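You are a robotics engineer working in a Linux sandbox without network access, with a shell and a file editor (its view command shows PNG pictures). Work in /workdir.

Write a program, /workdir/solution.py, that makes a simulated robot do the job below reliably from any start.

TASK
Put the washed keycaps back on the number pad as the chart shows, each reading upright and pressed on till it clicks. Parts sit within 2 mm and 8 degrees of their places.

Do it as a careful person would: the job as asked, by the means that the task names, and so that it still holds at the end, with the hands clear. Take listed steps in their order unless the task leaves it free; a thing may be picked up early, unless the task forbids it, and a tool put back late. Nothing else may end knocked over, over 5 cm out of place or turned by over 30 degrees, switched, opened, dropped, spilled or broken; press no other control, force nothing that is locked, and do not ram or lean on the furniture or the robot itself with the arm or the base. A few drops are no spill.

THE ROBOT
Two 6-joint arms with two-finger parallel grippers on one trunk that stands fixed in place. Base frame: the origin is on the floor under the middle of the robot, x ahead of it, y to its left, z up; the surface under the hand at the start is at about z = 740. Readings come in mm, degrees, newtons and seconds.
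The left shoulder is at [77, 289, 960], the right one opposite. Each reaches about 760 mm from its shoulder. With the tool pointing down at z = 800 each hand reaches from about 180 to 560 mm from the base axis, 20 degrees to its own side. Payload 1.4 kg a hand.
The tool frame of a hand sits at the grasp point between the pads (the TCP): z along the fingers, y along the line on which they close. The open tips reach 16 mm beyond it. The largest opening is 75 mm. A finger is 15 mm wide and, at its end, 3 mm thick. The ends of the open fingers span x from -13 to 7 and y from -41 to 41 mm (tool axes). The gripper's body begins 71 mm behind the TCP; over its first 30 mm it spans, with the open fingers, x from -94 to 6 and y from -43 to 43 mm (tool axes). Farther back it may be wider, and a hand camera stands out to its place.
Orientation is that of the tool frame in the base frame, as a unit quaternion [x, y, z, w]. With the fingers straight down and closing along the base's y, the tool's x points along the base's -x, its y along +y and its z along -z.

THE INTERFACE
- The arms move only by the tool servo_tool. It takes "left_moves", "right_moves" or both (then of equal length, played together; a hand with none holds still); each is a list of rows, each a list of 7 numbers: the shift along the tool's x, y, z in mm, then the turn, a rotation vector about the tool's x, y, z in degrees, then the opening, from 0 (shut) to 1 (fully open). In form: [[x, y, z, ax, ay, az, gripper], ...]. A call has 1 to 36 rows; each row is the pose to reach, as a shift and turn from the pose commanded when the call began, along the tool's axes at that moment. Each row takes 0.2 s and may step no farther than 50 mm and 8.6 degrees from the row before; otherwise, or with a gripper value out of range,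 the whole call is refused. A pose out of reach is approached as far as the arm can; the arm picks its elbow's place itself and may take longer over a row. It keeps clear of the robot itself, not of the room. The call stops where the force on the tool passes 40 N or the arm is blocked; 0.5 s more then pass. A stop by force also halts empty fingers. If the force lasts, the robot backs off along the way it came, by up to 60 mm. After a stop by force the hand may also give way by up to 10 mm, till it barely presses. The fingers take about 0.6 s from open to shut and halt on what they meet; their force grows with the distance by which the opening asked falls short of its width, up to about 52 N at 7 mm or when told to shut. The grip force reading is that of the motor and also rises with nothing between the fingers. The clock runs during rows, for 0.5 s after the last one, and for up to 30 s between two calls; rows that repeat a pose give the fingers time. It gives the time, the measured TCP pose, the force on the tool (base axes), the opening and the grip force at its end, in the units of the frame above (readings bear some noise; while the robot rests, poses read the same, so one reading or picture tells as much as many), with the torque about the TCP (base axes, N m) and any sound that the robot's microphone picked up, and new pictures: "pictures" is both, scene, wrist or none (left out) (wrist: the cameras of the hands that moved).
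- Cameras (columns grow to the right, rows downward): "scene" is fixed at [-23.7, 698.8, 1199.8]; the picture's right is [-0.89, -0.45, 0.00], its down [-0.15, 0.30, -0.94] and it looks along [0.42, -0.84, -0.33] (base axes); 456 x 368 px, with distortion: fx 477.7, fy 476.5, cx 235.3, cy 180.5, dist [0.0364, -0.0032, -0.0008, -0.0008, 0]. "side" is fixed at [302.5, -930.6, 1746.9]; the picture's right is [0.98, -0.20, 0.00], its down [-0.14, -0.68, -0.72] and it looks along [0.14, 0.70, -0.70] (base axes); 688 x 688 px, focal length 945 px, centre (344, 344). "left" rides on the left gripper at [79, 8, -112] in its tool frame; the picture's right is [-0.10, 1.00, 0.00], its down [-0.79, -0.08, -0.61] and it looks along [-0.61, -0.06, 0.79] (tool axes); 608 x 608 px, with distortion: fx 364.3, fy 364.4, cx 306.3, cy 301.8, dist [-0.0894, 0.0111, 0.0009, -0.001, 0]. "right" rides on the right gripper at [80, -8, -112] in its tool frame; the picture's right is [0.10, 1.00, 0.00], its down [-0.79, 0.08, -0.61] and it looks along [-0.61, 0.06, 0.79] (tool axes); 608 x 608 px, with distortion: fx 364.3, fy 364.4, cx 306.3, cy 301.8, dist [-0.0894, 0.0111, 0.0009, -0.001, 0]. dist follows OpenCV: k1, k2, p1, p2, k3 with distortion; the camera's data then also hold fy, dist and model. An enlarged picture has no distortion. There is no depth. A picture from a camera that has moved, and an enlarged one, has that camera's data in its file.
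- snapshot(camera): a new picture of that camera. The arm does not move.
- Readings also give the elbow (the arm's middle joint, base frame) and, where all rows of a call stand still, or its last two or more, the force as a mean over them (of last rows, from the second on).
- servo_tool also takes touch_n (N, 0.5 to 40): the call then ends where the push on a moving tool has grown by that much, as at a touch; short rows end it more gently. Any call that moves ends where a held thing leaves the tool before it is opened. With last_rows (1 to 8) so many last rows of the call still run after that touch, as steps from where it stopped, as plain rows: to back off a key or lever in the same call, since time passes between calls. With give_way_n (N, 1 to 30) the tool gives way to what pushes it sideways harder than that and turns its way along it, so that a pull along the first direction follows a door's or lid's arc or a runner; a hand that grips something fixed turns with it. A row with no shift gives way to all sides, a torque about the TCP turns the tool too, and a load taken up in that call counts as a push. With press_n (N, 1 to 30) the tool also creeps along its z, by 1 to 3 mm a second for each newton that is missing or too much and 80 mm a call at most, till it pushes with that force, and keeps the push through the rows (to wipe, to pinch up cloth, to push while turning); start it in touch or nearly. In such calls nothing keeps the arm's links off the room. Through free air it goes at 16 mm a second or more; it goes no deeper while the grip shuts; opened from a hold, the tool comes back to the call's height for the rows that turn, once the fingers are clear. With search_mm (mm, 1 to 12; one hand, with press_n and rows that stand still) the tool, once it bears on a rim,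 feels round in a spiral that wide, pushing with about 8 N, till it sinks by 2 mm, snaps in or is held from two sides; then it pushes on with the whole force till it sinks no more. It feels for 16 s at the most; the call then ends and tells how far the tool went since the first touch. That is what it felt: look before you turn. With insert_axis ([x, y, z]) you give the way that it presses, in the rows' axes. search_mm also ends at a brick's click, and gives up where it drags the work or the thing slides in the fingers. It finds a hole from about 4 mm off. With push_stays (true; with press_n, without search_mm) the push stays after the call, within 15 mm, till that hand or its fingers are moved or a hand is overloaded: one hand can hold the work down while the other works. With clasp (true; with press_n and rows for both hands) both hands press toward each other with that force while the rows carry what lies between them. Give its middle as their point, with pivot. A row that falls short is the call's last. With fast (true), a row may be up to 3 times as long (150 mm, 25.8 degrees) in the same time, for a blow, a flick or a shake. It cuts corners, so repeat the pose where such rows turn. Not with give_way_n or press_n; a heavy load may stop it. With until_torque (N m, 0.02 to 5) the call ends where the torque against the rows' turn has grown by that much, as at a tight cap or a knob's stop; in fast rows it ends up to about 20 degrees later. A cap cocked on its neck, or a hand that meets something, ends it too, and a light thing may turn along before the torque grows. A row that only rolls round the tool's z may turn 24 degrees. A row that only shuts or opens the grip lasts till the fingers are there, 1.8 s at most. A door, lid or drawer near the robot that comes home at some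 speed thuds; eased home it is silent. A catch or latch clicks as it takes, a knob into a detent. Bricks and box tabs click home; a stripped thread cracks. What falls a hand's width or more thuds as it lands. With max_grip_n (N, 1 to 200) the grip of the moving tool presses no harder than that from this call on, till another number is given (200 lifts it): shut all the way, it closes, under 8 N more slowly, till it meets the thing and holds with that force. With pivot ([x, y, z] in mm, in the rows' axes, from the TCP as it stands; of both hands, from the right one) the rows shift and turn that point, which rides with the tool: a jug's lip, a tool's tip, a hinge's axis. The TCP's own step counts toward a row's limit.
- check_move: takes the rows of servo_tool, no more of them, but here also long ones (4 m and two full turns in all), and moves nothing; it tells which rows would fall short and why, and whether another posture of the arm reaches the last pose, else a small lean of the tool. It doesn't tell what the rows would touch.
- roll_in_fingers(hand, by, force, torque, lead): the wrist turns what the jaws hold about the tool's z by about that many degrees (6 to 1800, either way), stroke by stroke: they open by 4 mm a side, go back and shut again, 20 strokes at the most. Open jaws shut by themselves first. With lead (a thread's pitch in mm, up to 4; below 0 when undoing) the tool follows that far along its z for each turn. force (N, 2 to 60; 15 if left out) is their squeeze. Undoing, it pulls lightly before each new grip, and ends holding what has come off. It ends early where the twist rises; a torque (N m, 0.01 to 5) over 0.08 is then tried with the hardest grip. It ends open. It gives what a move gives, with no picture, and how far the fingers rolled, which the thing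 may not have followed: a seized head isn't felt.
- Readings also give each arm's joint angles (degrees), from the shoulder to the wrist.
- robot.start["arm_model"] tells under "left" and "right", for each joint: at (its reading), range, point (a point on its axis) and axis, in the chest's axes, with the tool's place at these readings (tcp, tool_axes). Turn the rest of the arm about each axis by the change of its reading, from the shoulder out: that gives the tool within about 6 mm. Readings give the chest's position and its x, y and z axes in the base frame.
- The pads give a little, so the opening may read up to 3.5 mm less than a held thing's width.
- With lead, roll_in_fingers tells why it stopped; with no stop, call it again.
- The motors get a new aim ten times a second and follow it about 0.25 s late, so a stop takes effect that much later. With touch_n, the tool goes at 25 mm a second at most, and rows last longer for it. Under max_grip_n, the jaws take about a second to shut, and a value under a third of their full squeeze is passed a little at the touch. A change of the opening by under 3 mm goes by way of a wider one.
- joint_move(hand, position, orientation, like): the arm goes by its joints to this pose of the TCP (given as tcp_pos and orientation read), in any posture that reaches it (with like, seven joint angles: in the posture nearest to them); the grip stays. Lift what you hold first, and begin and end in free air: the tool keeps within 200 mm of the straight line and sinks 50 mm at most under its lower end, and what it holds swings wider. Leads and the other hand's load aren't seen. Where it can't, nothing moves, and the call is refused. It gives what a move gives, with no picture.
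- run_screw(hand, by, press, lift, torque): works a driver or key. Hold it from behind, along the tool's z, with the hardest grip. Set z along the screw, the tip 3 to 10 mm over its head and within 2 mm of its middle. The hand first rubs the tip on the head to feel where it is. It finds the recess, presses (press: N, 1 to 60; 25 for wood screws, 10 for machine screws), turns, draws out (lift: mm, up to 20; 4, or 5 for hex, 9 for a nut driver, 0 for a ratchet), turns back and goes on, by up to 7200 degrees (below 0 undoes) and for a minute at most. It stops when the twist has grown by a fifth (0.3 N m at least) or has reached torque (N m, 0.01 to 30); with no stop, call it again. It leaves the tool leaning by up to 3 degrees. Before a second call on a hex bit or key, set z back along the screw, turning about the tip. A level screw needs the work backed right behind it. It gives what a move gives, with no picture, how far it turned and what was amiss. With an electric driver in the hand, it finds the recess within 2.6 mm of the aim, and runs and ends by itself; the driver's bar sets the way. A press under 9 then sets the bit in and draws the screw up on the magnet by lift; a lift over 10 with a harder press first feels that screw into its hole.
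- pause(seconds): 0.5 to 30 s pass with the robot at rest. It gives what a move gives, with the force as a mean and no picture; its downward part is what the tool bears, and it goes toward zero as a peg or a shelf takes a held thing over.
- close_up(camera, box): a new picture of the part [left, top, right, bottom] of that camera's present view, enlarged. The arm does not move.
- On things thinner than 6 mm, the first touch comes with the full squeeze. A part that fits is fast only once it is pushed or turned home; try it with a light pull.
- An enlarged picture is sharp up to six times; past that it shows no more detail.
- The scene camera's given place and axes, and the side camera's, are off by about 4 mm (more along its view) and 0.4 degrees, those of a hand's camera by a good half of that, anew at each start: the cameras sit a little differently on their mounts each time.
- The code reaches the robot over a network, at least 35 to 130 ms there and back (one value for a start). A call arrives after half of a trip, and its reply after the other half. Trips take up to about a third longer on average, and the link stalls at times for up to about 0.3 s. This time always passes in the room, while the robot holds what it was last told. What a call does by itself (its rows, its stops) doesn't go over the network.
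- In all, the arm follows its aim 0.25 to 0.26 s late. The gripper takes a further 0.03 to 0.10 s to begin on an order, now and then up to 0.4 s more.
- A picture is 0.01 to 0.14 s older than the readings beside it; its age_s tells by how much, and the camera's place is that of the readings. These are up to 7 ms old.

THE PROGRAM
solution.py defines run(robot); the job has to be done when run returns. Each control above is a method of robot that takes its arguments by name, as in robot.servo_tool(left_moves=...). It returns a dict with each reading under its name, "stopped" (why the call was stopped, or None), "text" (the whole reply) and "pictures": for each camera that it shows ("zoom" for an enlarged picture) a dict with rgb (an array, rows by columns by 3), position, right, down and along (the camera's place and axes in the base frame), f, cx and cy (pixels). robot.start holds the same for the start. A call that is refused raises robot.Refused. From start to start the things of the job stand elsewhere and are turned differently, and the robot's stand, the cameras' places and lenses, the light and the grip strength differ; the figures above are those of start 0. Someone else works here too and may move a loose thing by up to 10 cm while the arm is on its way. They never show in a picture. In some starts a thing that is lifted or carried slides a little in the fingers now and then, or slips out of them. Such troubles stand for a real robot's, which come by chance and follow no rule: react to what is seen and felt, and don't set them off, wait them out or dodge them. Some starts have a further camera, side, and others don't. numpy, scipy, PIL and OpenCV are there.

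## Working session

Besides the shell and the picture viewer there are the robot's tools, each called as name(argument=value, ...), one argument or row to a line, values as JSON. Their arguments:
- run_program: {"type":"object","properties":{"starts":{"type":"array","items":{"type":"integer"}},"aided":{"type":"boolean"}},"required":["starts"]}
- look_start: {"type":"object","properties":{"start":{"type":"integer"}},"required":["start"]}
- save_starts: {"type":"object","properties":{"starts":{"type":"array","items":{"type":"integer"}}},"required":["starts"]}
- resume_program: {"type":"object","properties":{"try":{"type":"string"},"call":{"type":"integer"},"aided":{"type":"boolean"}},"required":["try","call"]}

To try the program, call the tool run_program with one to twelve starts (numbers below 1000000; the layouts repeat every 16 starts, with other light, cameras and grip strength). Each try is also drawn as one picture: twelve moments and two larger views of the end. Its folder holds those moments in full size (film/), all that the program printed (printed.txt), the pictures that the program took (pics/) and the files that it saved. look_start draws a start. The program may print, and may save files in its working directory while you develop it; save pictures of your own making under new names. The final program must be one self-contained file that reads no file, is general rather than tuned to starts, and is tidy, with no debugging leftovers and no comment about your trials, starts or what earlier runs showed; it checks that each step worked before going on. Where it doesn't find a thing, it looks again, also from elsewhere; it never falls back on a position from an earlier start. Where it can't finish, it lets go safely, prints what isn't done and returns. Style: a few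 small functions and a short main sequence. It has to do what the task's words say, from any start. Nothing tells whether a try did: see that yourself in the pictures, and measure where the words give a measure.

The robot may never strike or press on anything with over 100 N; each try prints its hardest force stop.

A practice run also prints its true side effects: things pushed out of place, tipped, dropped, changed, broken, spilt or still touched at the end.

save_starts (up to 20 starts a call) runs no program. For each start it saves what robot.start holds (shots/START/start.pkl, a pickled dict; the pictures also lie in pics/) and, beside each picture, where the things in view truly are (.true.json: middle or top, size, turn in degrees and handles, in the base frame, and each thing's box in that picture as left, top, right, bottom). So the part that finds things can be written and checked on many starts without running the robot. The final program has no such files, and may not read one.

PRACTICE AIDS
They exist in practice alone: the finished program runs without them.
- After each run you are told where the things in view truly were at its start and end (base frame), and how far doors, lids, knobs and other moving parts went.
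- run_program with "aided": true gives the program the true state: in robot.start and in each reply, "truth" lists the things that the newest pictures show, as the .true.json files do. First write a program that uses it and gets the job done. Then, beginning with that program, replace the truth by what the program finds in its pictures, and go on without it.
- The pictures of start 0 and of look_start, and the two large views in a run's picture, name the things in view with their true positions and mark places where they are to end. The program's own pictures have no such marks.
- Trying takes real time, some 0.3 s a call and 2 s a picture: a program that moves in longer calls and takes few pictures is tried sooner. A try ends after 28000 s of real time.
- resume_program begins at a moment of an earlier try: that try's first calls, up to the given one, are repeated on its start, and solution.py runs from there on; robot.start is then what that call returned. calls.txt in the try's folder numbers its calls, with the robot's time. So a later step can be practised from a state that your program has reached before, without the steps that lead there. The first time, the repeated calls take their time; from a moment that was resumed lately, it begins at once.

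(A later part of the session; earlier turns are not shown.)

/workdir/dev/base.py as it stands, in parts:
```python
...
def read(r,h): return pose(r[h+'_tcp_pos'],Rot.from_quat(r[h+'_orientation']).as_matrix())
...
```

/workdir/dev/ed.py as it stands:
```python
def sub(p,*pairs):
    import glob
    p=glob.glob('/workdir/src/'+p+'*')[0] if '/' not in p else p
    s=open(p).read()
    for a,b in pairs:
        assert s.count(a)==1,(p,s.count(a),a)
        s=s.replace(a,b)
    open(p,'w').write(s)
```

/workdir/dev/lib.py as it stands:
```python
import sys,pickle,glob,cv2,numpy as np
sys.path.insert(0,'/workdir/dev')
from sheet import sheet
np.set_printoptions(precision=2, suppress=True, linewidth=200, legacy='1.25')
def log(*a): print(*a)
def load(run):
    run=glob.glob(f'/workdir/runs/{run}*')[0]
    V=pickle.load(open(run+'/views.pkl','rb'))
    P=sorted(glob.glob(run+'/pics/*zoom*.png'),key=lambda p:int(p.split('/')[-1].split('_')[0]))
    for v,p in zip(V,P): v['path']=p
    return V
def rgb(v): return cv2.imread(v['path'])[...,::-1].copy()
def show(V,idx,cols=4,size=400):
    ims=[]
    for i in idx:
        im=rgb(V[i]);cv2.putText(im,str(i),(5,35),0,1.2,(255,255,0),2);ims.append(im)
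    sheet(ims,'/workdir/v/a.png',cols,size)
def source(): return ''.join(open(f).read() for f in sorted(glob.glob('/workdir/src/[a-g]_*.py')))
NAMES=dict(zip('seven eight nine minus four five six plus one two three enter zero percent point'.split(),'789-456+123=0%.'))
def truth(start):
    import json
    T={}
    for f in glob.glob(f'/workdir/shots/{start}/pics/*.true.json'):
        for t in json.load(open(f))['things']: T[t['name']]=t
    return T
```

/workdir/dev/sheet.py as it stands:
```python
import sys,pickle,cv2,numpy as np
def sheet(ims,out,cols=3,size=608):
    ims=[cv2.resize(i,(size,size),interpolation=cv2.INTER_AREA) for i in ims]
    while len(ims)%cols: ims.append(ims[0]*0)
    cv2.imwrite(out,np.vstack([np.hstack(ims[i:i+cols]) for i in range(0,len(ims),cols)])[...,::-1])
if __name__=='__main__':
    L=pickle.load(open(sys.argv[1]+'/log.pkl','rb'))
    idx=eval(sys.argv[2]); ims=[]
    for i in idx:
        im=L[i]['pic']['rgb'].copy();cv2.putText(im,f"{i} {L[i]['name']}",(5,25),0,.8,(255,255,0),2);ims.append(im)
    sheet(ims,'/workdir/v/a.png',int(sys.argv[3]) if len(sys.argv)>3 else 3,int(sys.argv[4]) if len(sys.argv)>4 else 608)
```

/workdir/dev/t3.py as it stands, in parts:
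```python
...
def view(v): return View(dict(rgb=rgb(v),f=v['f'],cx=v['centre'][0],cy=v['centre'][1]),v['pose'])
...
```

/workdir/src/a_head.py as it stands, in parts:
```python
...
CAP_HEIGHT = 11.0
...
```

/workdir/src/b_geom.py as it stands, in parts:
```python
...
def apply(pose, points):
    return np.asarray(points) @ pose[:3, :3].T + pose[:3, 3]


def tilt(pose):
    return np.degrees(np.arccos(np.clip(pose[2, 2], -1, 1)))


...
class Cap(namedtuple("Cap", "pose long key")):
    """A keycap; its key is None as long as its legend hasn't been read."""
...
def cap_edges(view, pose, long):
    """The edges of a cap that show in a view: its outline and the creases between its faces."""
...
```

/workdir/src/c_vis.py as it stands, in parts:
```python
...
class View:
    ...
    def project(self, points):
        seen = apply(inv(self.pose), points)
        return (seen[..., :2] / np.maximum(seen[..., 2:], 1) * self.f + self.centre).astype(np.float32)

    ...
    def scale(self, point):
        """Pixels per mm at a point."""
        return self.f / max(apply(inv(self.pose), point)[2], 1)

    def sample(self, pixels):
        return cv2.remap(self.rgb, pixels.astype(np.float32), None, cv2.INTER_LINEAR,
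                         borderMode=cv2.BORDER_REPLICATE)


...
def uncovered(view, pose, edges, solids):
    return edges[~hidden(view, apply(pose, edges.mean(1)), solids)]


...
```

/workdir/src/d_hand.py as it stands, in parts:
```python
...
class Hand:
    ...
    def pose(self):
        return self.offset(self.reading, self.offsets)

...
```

```bash
cd /workdir; for s in 5 7 14 8; do echo == $s; grep -B1 -E 'SLID' runs/011_start$s/log.txt | grep cap | cut -c1-150; done; echo; for s in 5 7 14 8; do echo == $s; grep -B1 -E ' held \[' runs/011_start$s/log.txt | grep -v '^--' | paste - - | cut -c1-150; done
```

```text
== 5
[54/106]   cap 7 1.06 [ 3.01 -0.52 -4.17] [-2.02 -3.04 -2.43]
[55/108]   cap 7 1.26 [-3.32  0.08  4.19] [6.13 2.89 2.11]
== 7
[119/232]   cap 9 1.15 [-2.67 -0.23  1.74] [-3.23  1.24  1.93]
[153/311]   cap None 0.78 [-3.19 -0.19  1.73] [-2.59  0.94  1.54]
== 14
[85/189]   cap 8 1.19 [-0.31  0.33 -1.99] [-0.86 -0.3  -1.54]
[152/362]   cap 6 1.21 [ 0.57 -3.16  1.63] [ 4.42 -3.78  0.03]
[193/467]   cap None 0.87 [-4.01 -0.83  2.95] [-1.3   0.84  0.53]
[194/469]   cap None 0.8 [ 0.95  0.74 -0.99] [-0.13 -0.11 -0.16]
== 8
[74/154]   cap 7 1.15 [-1.98 -2.34  1.98] [-1.16 -3.55  1.51]
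[109/241]   cap 8 1.08 [-0.17  0.17 -0.07] [-1.73  0.32  2.65]
[110/243]   cap 8 1.22 [-0.2  -0.54  0.29] [ 1.84 -0.52 -2.68]
[135/306]   cap None 0.72 [-1.58 -1.59 -0.23] [ 4.57 -1.09 -0.5 ]
[164/380]   cap 5 1.02 [-2.34 -2.38  1.85] [-1.93 -2.71  3.64]
[224/561]   cap + 1.15 [ 1.14 -0.85  1.25] [ 3.86 -2.02  2.01]
[225/563]   cap None 0.79 [ 2.13 -1.75  2.75] [-1.9   1.35 -1.47]
[310/776]   cap 3 1.17 [-0.03  0.24 -1.39] [ 4.38  6.99 -0.84]
[326/817]   cap 3 1.19 [ 0.01 -0.02 -0.12] [4.53 0.27 0.09]
[345/863]   cap 3 1.18 [ 0.04 -0.01 -0.14] [ 4.36 -0.22  0.14]
[363/908]   cap 0 1.17 [-2.76  2.98  2.32] [-3.58 -0.28 -0.16]
[364/910]   cap 0 1.13 [ 0.85 -0.62 -0.26] [11.22 -1.69 -2.35]
[394/978]   cap % 1.0 [-1.68 -1.88  1.73] [-1.74 -3.24  1.77]
[395/980]   cap % 1.1 [ 0.47  0.54 -0.42] [ 0.88  3.68 -0.75]
[507/1286]   cap 0 1.13 [-1.52 -1.73  1.56] [-1.27 -3.12  1.51]
[516/1309]   cap 0 1.11 [-2.12  2.54  2.3 ] [-3.89 -1.19 -1.29]

== 5
[46/85]   cap None 0.94 [ 0.33 -0.39 -0.29] [-7.1  -4.75 -2.62]	[46/85]   held [ 7.08 -0.02  4.05]
[53/104]   cap 7 1.14 [ 0.12 -0.44  1.07] [-4.08 -0.12 -0.55]	[53/104]   held [0.98 0.09 6.06]
[64/133]   cap 8 1.21 [-0.76 -0.12  0.73] [-0.64  0.15 -0.3 ]	[64/133]   held [-0.47  0.06  6.21]
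[77/166]   cap 9 1.21 [ 0.04 -0.63  2.06] [0.14 0.36 0.51]	[77/166]   held [3.41 0.14 5.36]
[86/190]   cap - 1.19 [-0.06 -0.07  0.31] [0.26 0.13 0.24]	[86/190]   held [1.46 0.09 6.95]
[96/217]   cap 4 1.25 [-0.35  0.8  -0.28] [-0.09 -0.34 -0.44]	[96/217]   held [ 2.46 -0.03  7.51]
[105/242]   cap None 0.93 [-0.39 -0.49 -3.51] [-0.06 -0.93 -0.21]	[105/242]   held [-7.63 -0.29  9.42]
[113/263]   cap 5 1.27 [-0.4   0.02  0.43] [ 0.1  -0.35  0.35]	[113/263]   held [1.41 0.02 5.92]
[122/287]   cap 6 1.28 [-0.07 -0.1   0.61] [-0.62 -0.08 -0.41]	[122/287]   held [2.17 0.04 6.8 ]
[133/316]   cap + 1.25 [0.02 0.38 0.19] [ 0.26 -0.13  0.56]	[133/316]   held [-2.09 -0.08  7.32]
[146/350]   cap 2 1.2 [0.4  0.36 0.65] [-4.05 -0.68 -0.62]	[146/350]   held [1.28 0.03 5.31]
[154/373]   cap 3 1.24 [ 0.02 -0.12  0.54] [-0.42  0.13 -0.08]	[154/373]   held [2.8  0.03 6.43]
[163/398]   cap 0 1.22 [ 0.49 -1.29  1.47] [-0.07  1.16  0.73]	[163/398]   held [0.36 0.17 6.29]
[171/421]   cap % 1.18 [-0.09  0.25  0.36] [0.09 0.46 0.45]	[171/421]   held [1.8  0.06 6.95]
[183/451]   cap . 1.22 [ 0.27 -0.6  -0.95] [ 1.29 -0.47 -0.66]	[183/451]   held [ 1.32 -0.06  8.01]
[194/479]   cap None 0.97 [0.13 0.02 0.33] [-0.13  0.25  0.45]	[194/479]   held [1.11 0.09 6.52]
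== 7
[98/178]   cap 7 1.19 [ 0.48 -0.58  0.08] [ 0.81 -0.44 -0.74]	[98/178]   held [ 1.33 -0.04  6.25]
[109/206]   cap 8 1.2 [0.26 0.09 0.15] [-0.35  0.18 -0.3 ]	[109/206]   held [-1.67 -0.01  6.51]
[117/228]   cap 9 1.24 [0.12 0.35 0.34] [ 0.01 -0.02 -0.6 ]	[117/228]   held [5.42 0.02 5.02]
[152/309]   cap - 1.1 [0.12 0.13 1.8 ] [ 0.54 -0.17  0.27]	[152/309]   held [4.7  0.04 4.54]
[166/339]   cap None 0.92 [ 0.14 -0.26  1.13] [ 0.35 -0.34 -1.34]	[166/339]   held [-4.24  0.12  5.05]
[178/369]   cap 4 1.25 [-0.05 -0.02  0.1 ] [-0.02 -0.04  0.06]	[178/369]   held [3.09 0.09 6.75]
[189/397]   cap 5 1.21 [-0.09 -0.04 -0.07] [-0.31 -0.44 -0.28]	[189/397]   held [2.51 0.02 6.44]
[199/424]   cap 6 1.27 [-0.13  0.02  0.23] [-0.5   0.03  0.45]	[199/424]   held [1.79 0.   7.35]
[210/452]   cap 1 1.27 [-0.09  0.04 -0.04] [-0.33  0.05  0.06]	[210/452]   held [2.02 0.05 6.24]
[220/478]   cap 2 1.24 [-0.03  0.06  0.45] [0.57 0.04 0.13]	[220/478]   held [4.4  0.01 5.76]
[233/511]   cap 3 1.23 [-0.07  0.06  0.55] [-0.81  0.03  0.48]	[233/511]   held [0.75 0.07 5.11]
[243/538]   cap % 1.25 [0.19 0.53 0.1 ] [-0.07 -0.25 -0.18]	[243/538]   held [ 4.96 -0.02  6.89]
[255/570]   cap . 1.15 [ 0.3  -0.51  0.14] [0.06 0.19 0.13]	[255/570]   held [1.93 0.05 6.23]
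[265/596]   cap = 1.25 [ 0.12 -0.21  0.06] [-0.19 -0.3   0.13]	[265/596]   held [ 1.53 -0.01  6.98]
[297/668]   cap + 1.22 [-0.07  0.25 -0.29] [ 0.82  0.24 -0.84]	[297/668]   held [1.29 0.1  7.79]
[316/717]   cap 0 1.25 [-0.03  0.07  0.18] [0.02 0.22 0.25]	[316/717]   held [2.5  0.08 6.81]
== 14
[43/81]   cap None 0.94 [0.21 0.05 0.25] [-0.92  0.32  0.88]	[43/81]   held [7.94 0.13 4.13]
[58/121]   cap None 0.88 [ 0.22 -0.28 -0.25] [-0.07  0.07  0.2 ]	[58/121]   held [7.82 0.01 5.76]
[68/145]   cap None 0.8 [-0.28  0.06 -4.13] [-0.28 -0.07  0.22]	[68/145]   held [-0.68  0.23  7.22]
[75/163]   cap 7 1.21 [ 0.24  1.07 -0.73] [ 1.51 -0.46 -0.79]	[75/163]   held [-0.11 -0.09  7.93]
[84/187]   cap 8 1.27 [ 0.09 -0.18  0.57] [-0.56  0.06  0.66]	[84/187]   held [ 1.7  -0.05  6.73]
[95/215]   cap 9 1.2 [ 0.01 -0.56 -0.58] [-0.34 -0.76 -0.43]	[95/215]   held [ 1.78 -0.09  7.55]
[111/256]   cap - 1.24 [0.37 0.46 0.1 ] [-0.26 -0.78 -0.49]	[111/256]   held [ 0.38 -0.08  7.62]
[121/282]   cap 4 1.26 [ 0.08 -0.13  0.4 ] [ 0.03  0.08 -0.01]	[121/282]   held [ 1.51 -0.11  6.61]
[134/315]   cap 5 1.26 [0.05 0.05 0.09] [ 0.04  0.16 -0.19]	[134/315]   held [4.63 0.07 6.57]
[141/332]   cap 5 1.24 [ 0.96 -0.65  0.9 ] [-0.11  0.    0.76]	[141/332]   held [3.65 0.1  6.78]
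[151/360]   cap 6 1.19 [-0.38  0.05 -0.62] [-0.19 -0.14 -0.25]	[151/360]   held [ 6.81 -0.08  7.47]
[160/383]   cap + 1.25 [-0.35  0.03  0.68] [-0.22 -0.24  0.43]	[160/383]   held [ 2.41 -0.11  5.58]
[169/407]   cap 1 1.16 [-0.03  0.09 -0.61] [-0.24 -1.   -0.44]	[169/407]   held [ 2.02 -0.16  6.62]
[181/437]   cap 2 1.26 [-0.03 -0.07  0.18] [-0.38 -0.07 -0.04]	[181/437]   held [2.28 0.   7.91]
[192/465]   cap 3 1.17 [ 0.07 -0.03 -0.05] [-0.1  -0.16  0.21]	[192/465]   held [ 3.26 -0.15  6.88]
[220/533]   cap 0 1.23 [ 0.13 -0.32 -0.19] [ 0.28 -0.36 -0.11]	[220/533]   held [ 2.78 -0.16  7.94]
[231/561]   cap % 1.2 [-0.09 -0.32 -0.42] [ 1.45 -0.62 -0.86]	[231/561]   held [ 1.79 -0.18  7.4 ]
[243/591]   cap . 1.2 [-0.1   1.28  1.18] [-0.37 -1.08 -0.64]	[243/591]   held [ 0.92 -0.15  6.08]
[257/621]   cap . 1.23 [ 0.03 -0.27 -0.49] [-5.34  0.08  0.29]	[257/621]   held [1.21 0.5  7.48]
[269/652]   cap None 0.97 [-0.14 -0.49 -0.2 ] [-0.09  0.2   0.06]	[269/652]   held [ 7.11 -0.1   6.63]
== 8
[44/80]   cap None 0.9 [0.36 0.3  1.51] [ 0.4  -0.22 -0.4 ]	[44/80]   held [6.71 0.4  2.74]
[52/100]   cap None 0.92 [ 1.09  0.45 -1.02] [-0.03  0.36  0.1 ]	[52/100]   held [6.63 0.25 6.04]
[58/117]   cap 7 1.15 [0.02 0.08 0.08] [0.15 0.45 0.05]	[58/117]   held [9.51 0.03 5.07]
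[73/152]   cap 7 1.05 [0.61 0.55 0.23] [ 0.31  0.23 -0.16]	[73/152]   held [ 4.37 -0.07  5.94]
[101/220]   cap 8 1.14 [-0.38  0.99 -0.4 ] [ 0.11  0.02 -0.19]	[101/220]   held [8.07 0.03 6.38]
[108/239]   cap 8 1.08 [ 0.02 -0.04  0.23] [ 0.06 -0.08 -0.27]	[108/239]   held [ 7.13 -0.03  5.67]
[119/267]   cap 9 1.08 [ 0.03  0.14 -0.01] [ 0.08  0.18 -0.3 ]	[119/267]   held [ 5.31 -0.    5.81]
[134/304]   cap - 1.07 [ 0.09 -0.07  0.62] [ 0.26 -0.02  0.27]	[134/304]   held [ 6.1  -0.07  3.78]
[145/331]   cap 4 1.08 [0.17 0.42 0.1 ] [-0.05 -0.09  0.16]	[145/331]   held [ 6.67 -0.04  5.76]
[155/358]   cap 5 1.15 [0.02 0.17 0.38] [ 0.55 -0.24  0.1 ]	[155/358]   held [5.15 0.03 5.04]
[163/378]   cap 5 1.03 [ 0.03 -0.06  0.07] [ 0.09 -0.12 -0.62]	[163/378]   held [ 5.99 -0.08  5.77]
[179/444]   cap 6 1.27 [-0.01  0.08  0.23] [ 0.12  0.08 -0.03]	[179/444]   held [0.32 0.14 6.09]
[199/491]   cap 6 1.13 [0.33 0.27 0.65] [ 0.13  0.   -0.28]	[199/491]   held [ 3.98 -0.05  6.83]
[212/534]   cap + 1.18 [ 0.02  0.11 -0.46] [-1.47 -0.32  0.34]	[212/534]   held [-0.53  0.11  7.83]
[223/559]   cap + 1.24 [0.32 0.08 0.1 ] [ 0.06  0.19 -0.25]	[223/559]   held [ 3.88 -0.04  6.23]
[247/619]   cap 1 1.28 [-0.08  0.    0.34] [-0.04 -0.11 -0.6 ]	[247/619]   held [-0.86 -0.08  6.21]
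[255/640]   cap 1 1.12 [-0.1  -0.13  0.13] [ 0.16 -0.07  0.12]	[255/640]   held [ 6.38 -0.03  5.87]
[281/710]   cap 2 1.19 [0.21 0.17 0.  ] [ 0.89 -0.18 -0.28]	[281/710]   held [ 5.23 -0.1   6.45]
[309/774]   cap 3 1.27 [ 0.11 -0.34  0.33] [ 0.15  0.06 -0.03]	[309/774]   held [ 0.4  -0.08  6.08]
[318/797]   cap 3 1.17 [-0.23  0.16 -0.8 ] [ 0.47  2.39 -1.12]	[318/797]   held [-0.65 -0.13  7.75]
[325/815]   cap 3 1.26 [ 0.13 -0.08  0.33] [-0.08 -0.33  0.46]	[325/815]   held [3.05 0.05 7.25]
[334/837]   cap 3 1.21 [-0.3   0.35  0.3 ] [-0.22 -0.48  0.82]	[334/837]   held [1.41 0.03 6.87]
[344/861]   cap 3 1.08 [ 0.5  -0.43  1.01] [-0.13 -0.26  0.45]	[344/861]   held [1.5  0.02 5.73]
[354/885]   cap 0 1.27 [-0.23  0.06  0.46] [-0.07 -0.05  0.01]	[354/885]   held [ 0.65 -0.06  6.56]
[362/906]   cap 0 1.12 [ 0.22 -0.07 -0.22] [0.36 0.35 0.36]	[362/906]   held [5.17 0.13 5.38]
[393/976]   cap % 1.19 [-0.42  0.18 -0.43] [ 0.1  -0.12 -0.08]	[393/976]   held [ 6.9  -0.1   6.04]
[405/1005]   cap . 1.21 [0.21 0.2  0.19] [ 0.48 -0.22  0.22]	[405/1005]   held [ 3.42 -0.06  7.13]
[416/1035]   cap = 1.25 [ 0.08  0.06 -0.1 ] [-0.26 -0.25 -0.14]	[416/1035]   held [6.3  0.08 6.54]
[426/1062]   cap 3 1.09 [-0.24 -0.29  0.37] [-0.24 -0.71  0.5 ]	[426/1062]   held [5.92 0.02 6.27]
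[478/1217]   cap None 0.75 [ 0.32 -0.47  0.04] [0.02 0.37 0.52]	[478/1217]   held [ 0.02 -0.1  -2.93]
[499/1265]   cap None 0.73 [-0.09  0.39 -4.03] [ 0.55  0.14 -0.9 ]	[499/1265]   held [ 0.37 -0.27  6.19]
[506/1284]   cap 0 1.2 [ 0.3  -0.17  0.26] [-0.2   0.09  0.43]	[506/1284]   held [ 5.91 -0.    6.81]
[515/1307]   cap 0 1.12 [ 0.6  -0.51  0.16] [ 0.22 -0.06  0.01]	[515/1307]   held [6.   0.05 6.48]
```

```bash
cd /workdir/dev; cat > m1.py <<'E'
from lib import *
exec(source())
for run,calls in (('011_start14',[240,316]),('011_start8',[359,462,475,535])):
    M=pickle.load(open(f'/workdir/runs/{run}/moves.pkl','rb'))
    for c in calls:
        for m in M:
            if c-4<=m['call']<=c: print(run,m['call'],m['n'],round(m['time'],1),m['width'],m['opening'],m['push'],m['before'][:3,3],(m['goal']-m['before'])[:3,3],(m['after']-m['goal'])[:3,3])
        print()
# drift during gripping
for run in ('011_start5','011_start7','011_start14','011_start8'):
    M=pickle.load(open(f'/workdir/runs/{run}/moves.pkl','rb'))
    D=np.array([(m['after']-m['before'])[:3,3] for m in M if m['n']==2])
    print(run,len(D),D.mean(0),D.std(0),abs(D).max(0))
    for lo,hi in ((0.1,1.5),(1.5,3),(3,6),(6,12),(12,30),(30,900)):
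        S=[m for m in M if m['n']>2 and abs(m['push'])<2 and lo<norm((m['goal']-m['before'])[:3,3])<hi and m['n']<36]
        E=np.array([(m['after']-m['goal'])[:3,3] for m in S])
        if len(E): print('   ',lo,hi,len(S),E.mean(0),E.std(0))
E
python m1.py
```

```text
011_start14 237 3 355.2 28.6 28.00000000000003 0.6 [320.05  86.63 762.32] [-0.39 -0.1  -1.29] [-0.4  -0.18 -1.12]
011_start14 239 2 357.3 15.2 0 2.2 [319.26  86.35 759.91] [ 0.  0. -0.] [ 0.33 -0.51  0.8 ]
011_start14 240 5 358.5 0.0 0 0.0 [319.59  85.84 760.71] [-0.06 -0.12 20.12] [ -0.93  -0.25 -11.12]

011_start14 313 2 463.1 15.2 0 1.3 [492.59  20.43 760.46] [-0.  0.  0.] [ 0.08 -0.47 -0.19]
011_start14 314 5 464.7 15.2 0 -0.3 [492.67  19.96 760.27] [-0.2   0.13 20.03] [-1.05 -0.21 -2.65]
011_start14 316 13 467.3 0.0 0 0.5 [491.41  19.88 777.65] [-54.76 -69.84  24.07] [17.09 24.04  6.68]

011_start8 356 2 567.4 15.8 0 0.3 [526.7  128.75 752.91] [-0.  0.  0.] [ 0.52  0.29 -0.82]
011_start8 357 5 569.1 15.8 0 0.3 [527.22 129.05 752.08] [-0.01  0.   19.99] [-0.01  0.37 -1.89]
011_start8 359 23 575.0 0.0 0 -0.5 [527.2  129.42 770.19] [-197.01 -111.92   -3.89] [-0.23  0.2   1.79]

011_start8 459 3 739.9 27.9 28.00000000000003 0.5 [323.62  24.9  757.81] [ 0.29  0.04 -0.5 ] [-0.02  0.27 -0.3 ]
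011_start8 461 2 742.1 15.1 0 2.6 [323.89  25.21 757.01] [0. 0. 0.] [ 0.  -0.2 -0.1]
011_start8 462 5 743.3 0.0 0 -0.7 [323.89  25.01 756.91] [-0.04 -0.06 20.04] [  0.03  -0.17 -10.64]

011_start8 472 3 758.3 27.7 27.99999999999997 -0.1 [323.28  23.78 757.71] [ 0.67 -0.02 -0.56] [-0.31  0.44 -0.25]
011_start8 474 2 760.3 15.3 0 1.0 [323.65  24.19 756.91] [-0.  0. -0.] [-0.15 -0.25 -0.4 ]
011_start8 475 5 761.6 0.0 0 0.1 [323.5   23.94 756.51] [-0.04 -0.06 20.04] [ -0.06   0.06 -10.24]

011_start8 532 2 844.1 15.3 0 0.0 [430.81 125.59 754.72] [ 0.  0. -0.] [ 1.16 -0.33 -0.2 ]
011_start8 533 5 845.8 15.3 0 0.2 [431.98 125.26 754.51] [-0.01  0.   19.99] [ 0.01  0.4  -1.29]
011_start8 535 31 849.8 0.0 0 0.3 [431.98 125.66 773.21] [-102.89 -109.51   -5.64] [33.87 78.9  33.94]

011_start5 32 [-0.31 -0.06 -0.33] [0.76 0.75 0.54] [2.22 1.92 1.52]
    0.1 1.5 32 [ 0.   -0.19 -0.23] [0.68 0.55 0.67]
    1.5 3 6 [-0.03  0.15  0.72] [0.8  0.73 1.5 ]
    3 6 17 [0.1  0.04 0.4 ] [0.58 0.54 0.86]
    6 12 50 [0.05 0.17 0.65] [0.73 0.69 1.19]
    12 30 66 [ 0.22  0.25 -2.72] [1.03 0.87 3.21]
    30 900 73 [-0.12 -0.3   0.88] [1.42 1.6  1.92]
011_start7 36 [-0.02 -0.16 -0.2 ] [0.68 0.64 0.74] [2.17 1.75 2.08]
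    0.1 1.5 33 [-0.11 -0.13 -0.35] [0.43 0.44 0.81]
    1.5 3 15 [0.07 0.09 0.03] [0.68 0.4  0.96]
    3 6 23 [0.09 0.05 0.4 ] [0.74 0.57 1.12]
    6 12 55 [0.13 0.04 0.65] [0.61 0.68 1.29]
    12 30 88 [-0.08  0.15 -2.27] [0.87 0.75 3.1 ]
    30 900 203 [-0.13  0.01  0.36] [1.24 1.2  1.54]
011_start14 42 [ 0.04 -0.1  -0.05] [1.15 0.64 0.8 ] [6.15 1.62 2.1 ]
    0.1 1.5 33 [-0.02 -0.18 -0.42] [0.55 0.6  0.67]
    1.5 3 16 [-0.73  0.07 -0.35] [1.21 0.82 0.86]
    3 6 20 [0.25 0.17 0.45] [0.49 0.67 0.73]
    6 12 54 [-0.08  0.02  0.69] [0.77 0.68 1.26]
    12 30 84 [ 0.25  0.28 -2.62] [1.09 0.82 3.58]
    30 900 180 [0.07 0.08 0.56] [1.84 2.06 1.69]
011_start8 68 [ 0.19 -0.04 -0.43] [0.97 0.69 1.36] [5.06 2.7  8.85]
    0.1 1.5 54 [-0.08  0.05 -0.25] [0.52 0.52 0.58]
    1.5 3 14 [-0.17 -0.19 -0.04] [0.81 0.79 1.09]
    3 6 21 [-0.03  0.16  0.63] [0.93 0.87 1.01]
    6 12 71 [-0.24 -0.18  0.31] [0.84 0.61 1.39]
    12 30 146 [ 0.02 -0.1  -1.53] [1.08 1.27 2.66]
    30 900 390 [-0.05  0.09 -0.31] [2.46 4.23 4.39]
```

```bash
cd /workdir/dev; sed -n '382,406p' ../runs/011_start8/log.txt | cut -c1-140; python -c "
from lib import *
A=load('011_start14');B=load('011_start8'); V=[A[104],B[185],B[191],B[308],B[309],B[310],B[317],B[318]]; show(V,range(8),4,400)
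"
```

```text
[181/452] HANDLE 6 [331.69   3.12 754.41] 1 direct ('right', array([28.,  0.,  0.]), array([ 54.,  43.,  80.,  56.,   0., -81.]))
[182/454]   cap 6 1.24 [-1.97  1.85 -0.49] [0.08 0.05 0.09]
[182/454]   err [ 0.23 -5.54 23.88]
[183/456]   cap 6 1.21 [0.1  0.17 0.42] [-0.05  0.23 -0.05]
[183/456]   err [1.19 2.06 7.72]
[184/458]   cap 6 1.22 [0.52 0.08 0.09] [ 0.04  0.01 -0.02]
[184/458]   err [-0.57 -0.08  0.92]
[185/460]   cap 6 1.18 [-0.14 -0.4  -0.23] [ 0.05 -0.05 -0.04]
[185/460]   err [-0.16  0.63  0.42]
[185/462]    reply: ['stopped in row 3 (right hand): the held thing left the tool; the commanded pose is now the measured one'] None
[185/462]   width 0.0
[186/464] SEARCH [333.59 -13.67 751.  ] 1 370
[187/465] find [332.95   1.98 753.  ] ('6', array([332.64,   2.54, 754.78]), 0) 1.24
[187/465] HANDLE 6 [332.64   2.54 754.78] 0 direct ('right', array([28.,  0.,  0.]), array([ 54.,  43.,  80.,  57.,   0., -81.]))
[188/467]   cap 6 1.23 [-2.85  2.24 -0.82] [-0.34 -0.09  0.42]
[188/467]   err [ 2.36 -1.58 25.1 ]
[189/469]   cap 6 1.18 [-0.24  0.52 -0.08] [-0.07  0.27 -0.11]
[189/469]   err [0.36 2.2  7.47]
[190/471]   cap 6 1.25 [ 1.1  -1.31  0.35] [ 0.1  -0.06 -0.12]
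[190/471]   err [-1.29  0.07  1.05]
[191/473]   cap 6 1.16 [ 0.36 -0.43 -0.18] [-0.05 -0.06 -0.03]
[191/473]   err [-1.28  0.91  0.51]
[191/475]    reply: ['stopped in row 4 (right hand): the held thing left the tool; the commanded pose is now the measured one'] None
[191/475]   width 0.0
[192/477] SEARCH [333.59 -13.67 751.  ] 1 372
```

View /workdir/v/a.png

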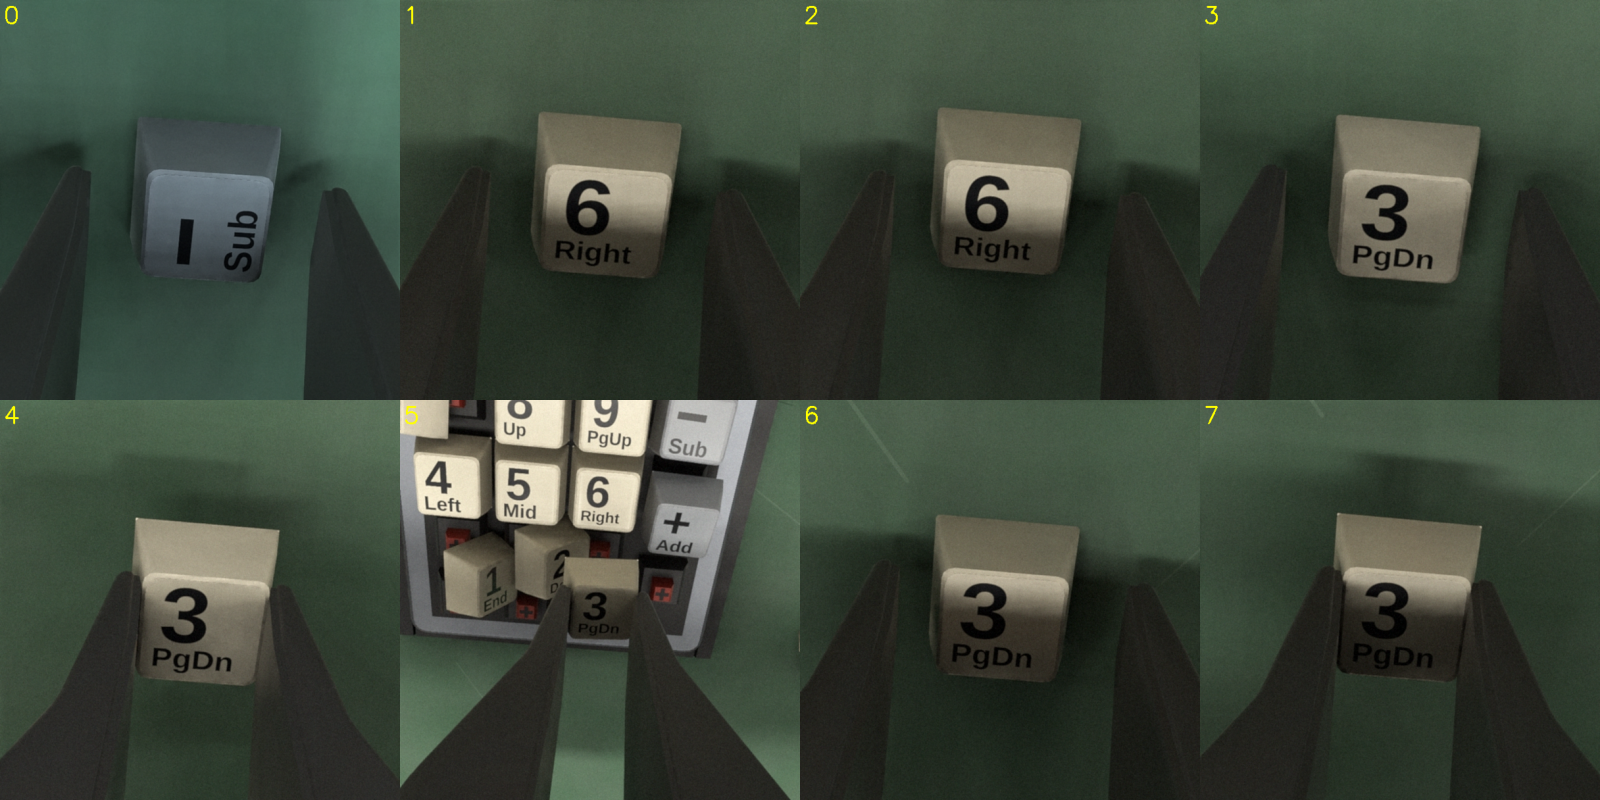

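```bash
cd /workdir/dev; cat > m2.py <<'E'
from lib import *
exec(source())
R=[]
for run in ('011_start5','011_start7','011_start14','011_start8'):
    M=pickle.load(open(f'/workdir/runs/{run}/moves.pkl','rb'));V=load(run)
    for i,m in enumerate(M):
        if m['n']==2 and m['opening']==0:
            v=V[m['view']-1]
            if not v['cap'][2]: continue
            c=Cap(*v['cap'][2])
            if tilt(c.pose)>10: continue
            hp=v['hand']@inv(v['reading'])@m['after']
            h=inv(c.pose)@hp
            low=min(apply(h,[(-5,0,0),(5,0,0)])[:,2])
            j=i+1
            while M[j]['opening']==0 and M[j]['width']>6: j+=1
            R.append((round(11-low,1),run[9:],m['call'],round(np.degrees(np.arcsin(h[2,0]))),m['width'],m['push'],round(h[2,1]*57,1),'LOST %d'%(j-i) if M[j]['opening']==0 else round(M[j-1]['width']-m['width'],1)))
R.sort()
for a,b in zip(R[:len(R)//2+1],R[len(R)//2+1:]+['','']): print(str(a).ljust(60),b)
E
python m2.py | tr -d "(),'"
```

```text
3.2 14 239 0 15.2 2.2 1.1 LOST 1                4.5 8 617 0 15.3 -0.7 0.5 0.0
3.2 14 435 -5 15.0 2.0 -0.3 0.0                   4.5 8 859 -5 15.5 0.0 -0.6 0.0
3.6 8 532 0 15.3 0.0 0.3 LOST 2                 4.5 8 1305 -25 15.3 0.6 0.0 0.0
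3.6 8 813 -5 14.9 -0.6 -0.6 0.0                   4.6 7 204 5 15.6 0.6 0.2 0.0
3.7 14 254 -5 15.4 -0.9 -0.2 0.0                  4.6 7 367 -10 15.4 0.4 -0.4 0.0
3.7 14 531 -10 15.2 2.2 0.3 0.0                   4.6 7 715 -10 15.4 0.9 0.2 0.0
3.7 5 396 -5 15.6 -0.1 -0.1 0.0                   4.6 8 772 -1 15.5 -0.6 0.3 -0.2
3.7 7 422 -5 15.0 -0.4 0.6 0.0                    4.6 8 1033 -25 15.3 0.1 -0.1 -0.2
3.7 8 461 0 15.1 2.6 0.1 LOST 1                 4.6 8 1060 -25 15.3 -0.1 -0.3 0.0
3.8 7 666 -5 15.0 -0.2 0.4 0.0                    4.7 14 313 -16 15.2 1.3 0.2 LOST 2
3.9 14 330 -15 15.4 0.0 0.2 0.0                   4.7 7 536 -25 15.4 1.3 0.3 0.0
3.9 5 285 -6 15.3 -0.3 0.4 0.0                    4.7 8 442 0 15.5 0.3 -0.7 -0.2
3.9 8 474 0 15.3 1.0 0.1 LOST 1                 4.8 8 237 -30 15.5 0.3 -0.2 0.0
4.0 14 185 -5 15.2 -1.1 -0.1 -0.2                 4.9 14 463 -15 15.4 1.6 0.8 0.4
4.0 14 619 0 15.4 2.8 0.5 0.0                     4.9 7 568 -5 15.4 -0.1 0.0 0.0
4.0 5 188 -5 15.3 1.2 0.0 0.0                     4.9 8 708 -21 15.3 0.2 -0.1 0.0
4.0 8 489 -16 15.3 0.8 -0.0 0.0                   5.0 5 240 30 16.0 1.0 -0.6 0.0
4.0 8 883 -1 15.3 1.4 0.2 0.0                     5.0 5 261 -5 15.5 -0.4 -0.4 0.0
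4.1 14 358 -25 15.0 1.6 -0.1 -0.3                 5.0 7 176 -5 15.8 0.0 0.7 0.0
4.1 14 589 -4 15.8 0.1 0.3 -0.2                   5.1 7 450 -6 15.4 1.0 0.3 0.0
4.1 5 131 0 15.5 0.3 -0.2 0.0                     5.1 8 329 -30 15.3 0.6 -0.0 0.0
4.1 5 164 -15 15.9 -0.1 -0.0 0.0                  5.1 8 638 -30 15.5 0.2 -0.1 0.0
4.1 5 314 10 15.3 0.8 0.6 0.0                     5.2 7 395 -10 15.4 -0.3 0.2 0.0
4.1 5 419 -6 15.2 1.7 -0.1 0.0                    5.2 7 476 -15 15.6 0.6 0.1 0.0
4.1 8 795 0 15.3 0.9 -0.5 0.0                     5.2 8 557 -15 15.3 -0.1 -0.2 0.0
4.2 14 161 -5 15.4 0.8 -0.3 0.0                   5.2 8 974 -25 15.3 1.4 0.5 0.0
4.2 14 650 -20 15.2 1.0 0.0 0.0                   5.3 14 381 -10 15.6 -0.3 0.4 0.0
4.2 5 371 -5 15.3 1.9 0.3 0.0                     5.3 14 405 -5 15.6 1.0 0.4 0.0
4.2 5 449 -5 15.2 -0.1 0.2 0.0                    5.4 7 307 -31 16.3 -0.2 -0.2 0.0
4.2 8 115 -36 15.1 1.4 0.3 0.0                    5.4 7 337 20 16.3 -0.4 0.3 0.0
4.2 8 835 -5 15.3 0.9 -0.2 0.0                    5.4 8 376 -30 15.5 -0.5 0.0 0.0
4.2 8 1282 -25 15.1 0.5 0.2 0.0                   5.5 5 348 -5 15.9 0.0 0.2 0.0
4.3 14 280 -5 15.4 0.5 0.2 0.0                    5.5 8 265 -20 15.5 1.3 -0.2 0.0
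4.3 5 102 -6 15.6 -0.6 0.1 0.0                    5.6 8 150 -25 15.8 -0.7 -0.1 0.0
4.3 7 594 -5 34.4 0.6 0.7 0.0                     5.7 7 509 -5 15.8 -0.3 0.5 0.0
4.3 8 218 -30 15.1 1.2 0.4 0.0                    5.8 8 356 -20 15.8 0.3 0.3 LOST 2
4.3 8 1003 -15 15.1 -0.2 0.1 0.0                  5.9 7 226 -25 15.8 -0.5 -0.2 0.0
4.4 14 213 -5 15.4 -0.1 0.1 0.0                   6.5 8 904 -30 16.0 0.6 0.2 0.2
4.4 14 559 -5 15.4 -0.9 0.1 0.0                   6.6 8 302 -30 16.4 0.6 -0.3 -0.6
4.4 5 215 -10 15.1 0.5 0.2 0.0                    
4.5 5 477 -5 15.3 1.2 -0.3 0.0                    
```

```bash
cd /workdir/dev; cat >> lib.py <<'E'
def overlay(G,view,img,items,centre,span,size=600,text=''):
    s=view.scale(centre); c=view.project(np.array(centre)); k=size/(span*s)
    M=np.array([[k,0,size/2-k*c[0]],[0,k,size/2-k*c[1]]])
    im=cv2.warpAffine(img,M,(size,size),flags=cv2.INTER_CUBIC); im=np.uint8(255*(im/255.)**0.6)
    for edges,col in items:
        for p in view.project(edges.mean(1)) if len(edges) else []:
            cv2.circle(im,tuple(np.int32((p*k+M[:,2])*16).tolist()),16,col,-1,cv2.LINE_AA,4)
    cv2.putText(im,text,(4,18),0,0.55,(255,255,0),1,cv2.LINE_AA)
    return im
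def mkview(G,v): return G['View'](dict(rgb=rgb(v),f=v['f'],cx=v['centre'][0],cy=v['centre'][1]),v['pose'])
E
cat > t7.py <<'E'
from lib import *
exec(source()); G=globals()
ims=[]
for run,i in (('011_start7',119),('011_start8',74),('011_start14',193),('011_start5',54),('011_start5',77),('011_start5',163)):
    v=load(run)[i]; view=mkview(G,v); a,_,b=v['cap']
    it=[(apply(c[0],uncovered(view,c[0],cap_edges(view,c[0],c[1]),v['fingers'])),col) for c,col in ((a,(0,255,0)),(b,(255,0,0)))]
    ims.append(overlay(G,view,rgb(v),it,Cap(*a).middle,28,560,f'{run} {i}'))
sheet(ims,'../v/a.png',3,560)
E
python t7.py
```

```text
(no output)
```

View /workdir/v/a.png

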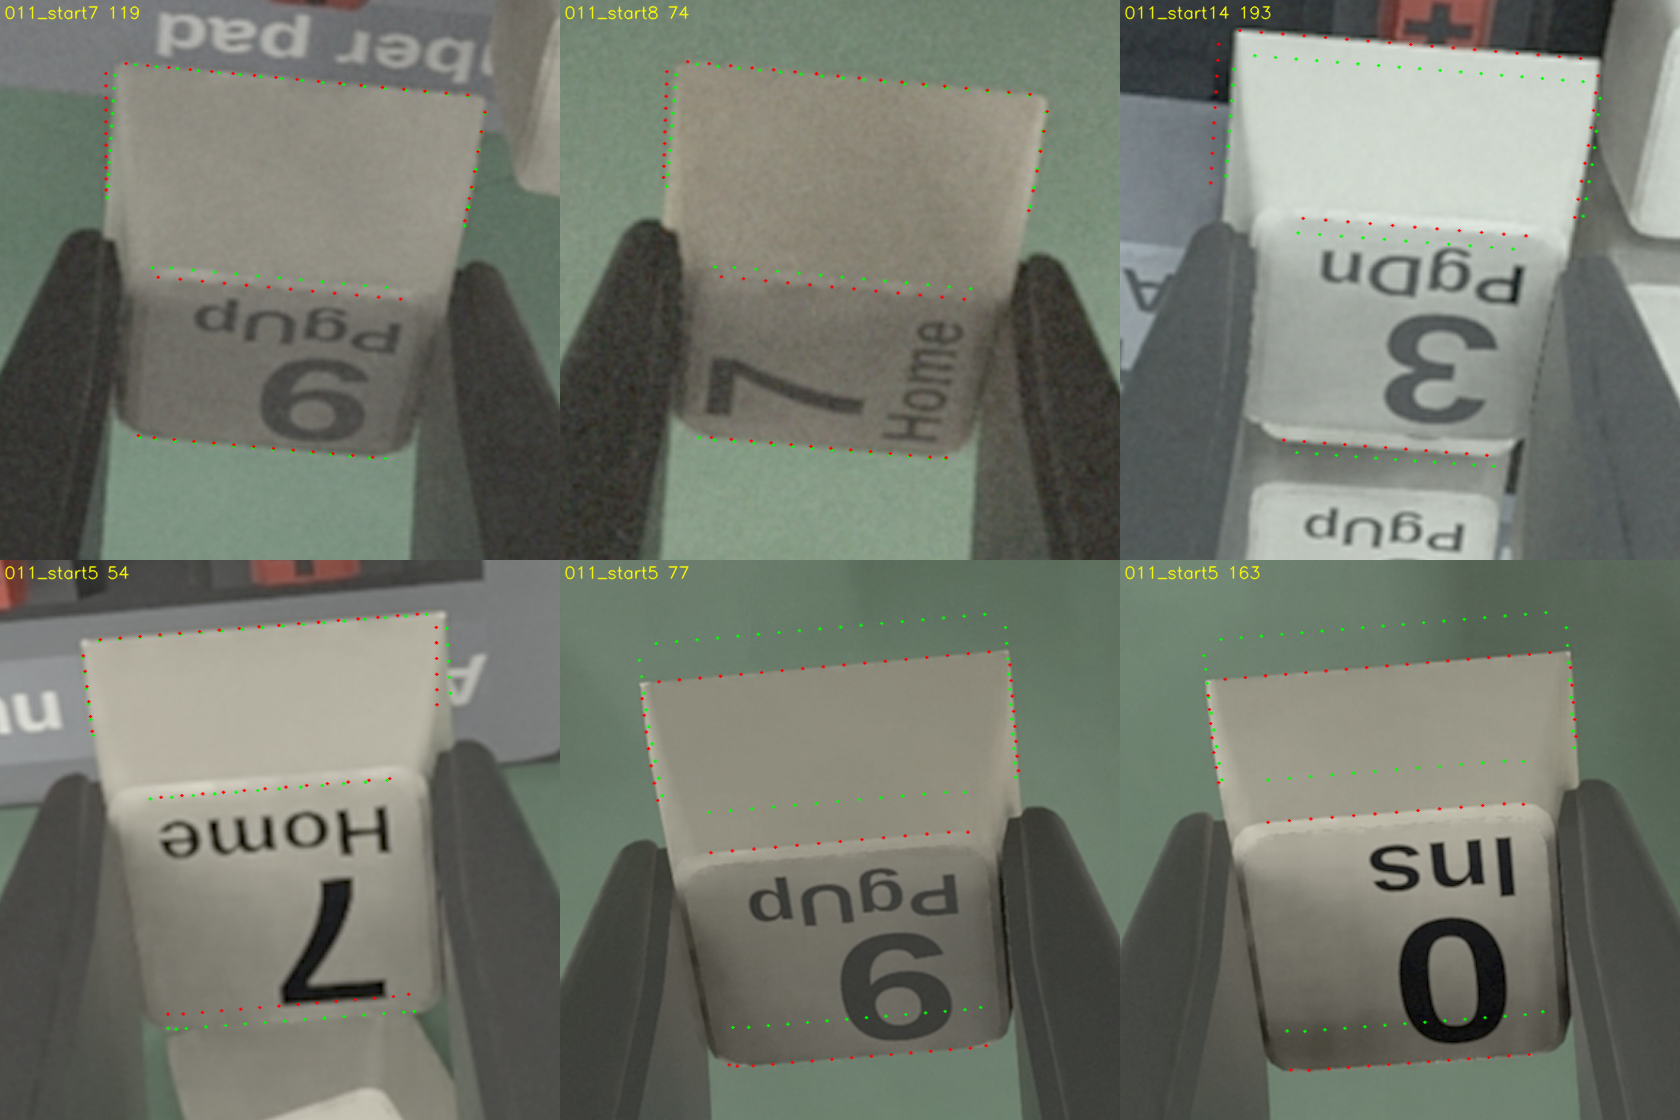

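```bash
cd /workdir/dev; python - <<'E'
from ed import sub
sub('c_',('''def read_legend(view, pose, long):
    """Name the cap and turn its frame to read upright; the key is None if it can't be read."""
    eye = apply(inv(pose), view.pose[:3, 3])
    x, y = np.meshgrid(np.linspace(-6.43, 6.43, 90), np.linspace(1, -1, 90) * (6.43 + 9.4 * long))
    top = view.sample(view.project(apply(pose, np.dstack([x, y, np.full_like(x, CAP_HEIGHT)]))))[..., 0] + 1
    bare = cv2.morphologyEx(top, cv2.MORPH_CLOSE, np.ones((29, 29)))
    ink = cv2.resize(1 - top / bare, (9, 9), interpolation=cv2.INTER_AREA)
''','''def ink_on(view, pose, long):
    """How much darker than its surroundings each spot of a cap's top is."""
    x, y = np.meshgrid(np.linspace(-6.43, 6.43, 90), np.linspace(1, -1, 90) * (6.43 + 9.4 * long))
    top = view.sample(view.project(apply(pose, np.dstack([x, y, np.full_like(x, CAP_HEIGHT)]))))[..., 0] + 1
    return 1 - top / cv2.morphologyEx(top, cv2.MORPH_CLOSE, np.ones((29, 29)))


def read_legend(view, pose, long):
    """Name the cap and turn its frame to read upright; the key is None if it can't be read."""
    eye = apply(inv(pose), view.pose[:3, 3])
    ink = cv2.resize(ink_on(view, pose, long), (9, 9), interpolation=cv2.INTER_AREA)
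'''))
E
cat > t8.py <<'E'
from lib import *
exec(source()); G=globals()
for run in ('011_start5','011_start7','011_start14','011_start8'):
    V=load(run)
    for i,v in enumerate(V[:-1]):
        if 'cap' in v and 'track' not in v and 'track' in V[i+1] and v['cap'][2]:
            c=Cap(*v['cap'][2]); held=inv(v['hand'])@c.pose
            ref=ink_on(mkview(G,v),c.pose,c.long); j=i+1; out=[]
            while 'track' in V[j]:
                k=ink_on(mkview(G,V[j]),V[j]['hand']@held,c.long)
                b=lambda a:cv2.GaussianBlur(a,(0,0),1.5)
                r=cv2.matchTemplate(np.pad(b(k),12,mode='mean'),b(ref),cv2.TM_CCOEFF_NORMED); _,mx,_,loc=cv2.minMaxLoc(r)
                out.append('%2.0f'%(r[12,12]*100)+('' if loc==(12,12) else '(%d,%d:%.0f)'%(loc[0]-12,loc[1]-12,mx*100))); j+=1
            if any(len(o)>3 or int(o)<95 for o in out): print(run[9:],i,c.key,*out)
E
python t8.py
```

```text
5 53 7 98 98 98(0,1:98) 97(0,1:98)
5 64 8 95 95 95 95 95 94
5 77 9 98 98 98(0,1:98)
5 86 - 92 92 92 92
5 133 + 94 94 93 93 94 93
5 194 = 87 88 87
7 117 9 97(0,1:97) 97(0,1:97) 96(0,1:97)
7 152 - 88(0,1:88) 84(0,1:85) 82(0,1:84) 84(0,1:85) 86(0,1:87)
7 166 - 57 99 86 98 99 99
7 243 % 91(0,1:92) 91(0,1:92) 90(0,1:91) 91(0,1:93) 90(0,1:92)
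7 265 = 90 92 92
14 84 8 41(7,-2:92) 42(7,-2:92) 41(7,-2:92) 41(7,-2:92)
14 151 6 58(6,2:88) 53(6,2:85)  4(7,9:8) 54(0,3:61)
14 160 + 94 95 95
14 192 3  9(2,12:92)  6(2,12:92) 27(1,11:72) 47(0,-8:64)
14 269 = 91 92 54(1,5:64) 25(-2,-6:44)
8 73 7 94(1,0:94) 95(1,0:95) 95(1,0:95) 95(1,0:96) 95(1,0:96) 95(1,0:96)
8 108 8 96(1,0:96) 96(1,0:96) 96(1,0:96) 96(1,0:96)
8 134 - 29(12,3:43) 27(12,3:49)  8(-11,2:17) 13(12,2:20)
8 145 4 88(1,0:89) 86(1,0:87) 86(1,0:87) 87(1,0:88)
8 163 5 95(1,0:95) 95(1,0:96) 96(1,0:96) 96(1,0:96) 93(1,0:95) 90(2,0:94)
8 223 + 96(0,-1:96) 86 70(0,-1:71)
8 255 1 93(1,0:93) 94(1,0:94) 93(1,0:94) 94(1,0:95)
8 281 2 96 96 94 47(6,0:61) 82(1,0:82)
8 309 3 64(3,-4:95)
8 362 0 95(0,1:96) 58(0,10:76) 45(0,12:61) 53(-2,-2:57) 53(-2,-1:57) 53(-2,-1:57)
8 393 % 91 87(1,0:88) 86(1,0:88) 86(1,0:87) 87(1,0:88) 86(1,0:88)
8 405 . 97 97(1,0:97) 97 97
8 416 = 98 97 61(0,4:68)
8 426 3 96(1,0:96) 96(1,0:97) 84 79 49(-4,1:57)  5(-12,12:16)
8 506 0 94(1,0:95) 95
8 515 0 96 96(0,1:96) 97(0,1:97) 97(0,1:97) 96(0,1:97) 95
```

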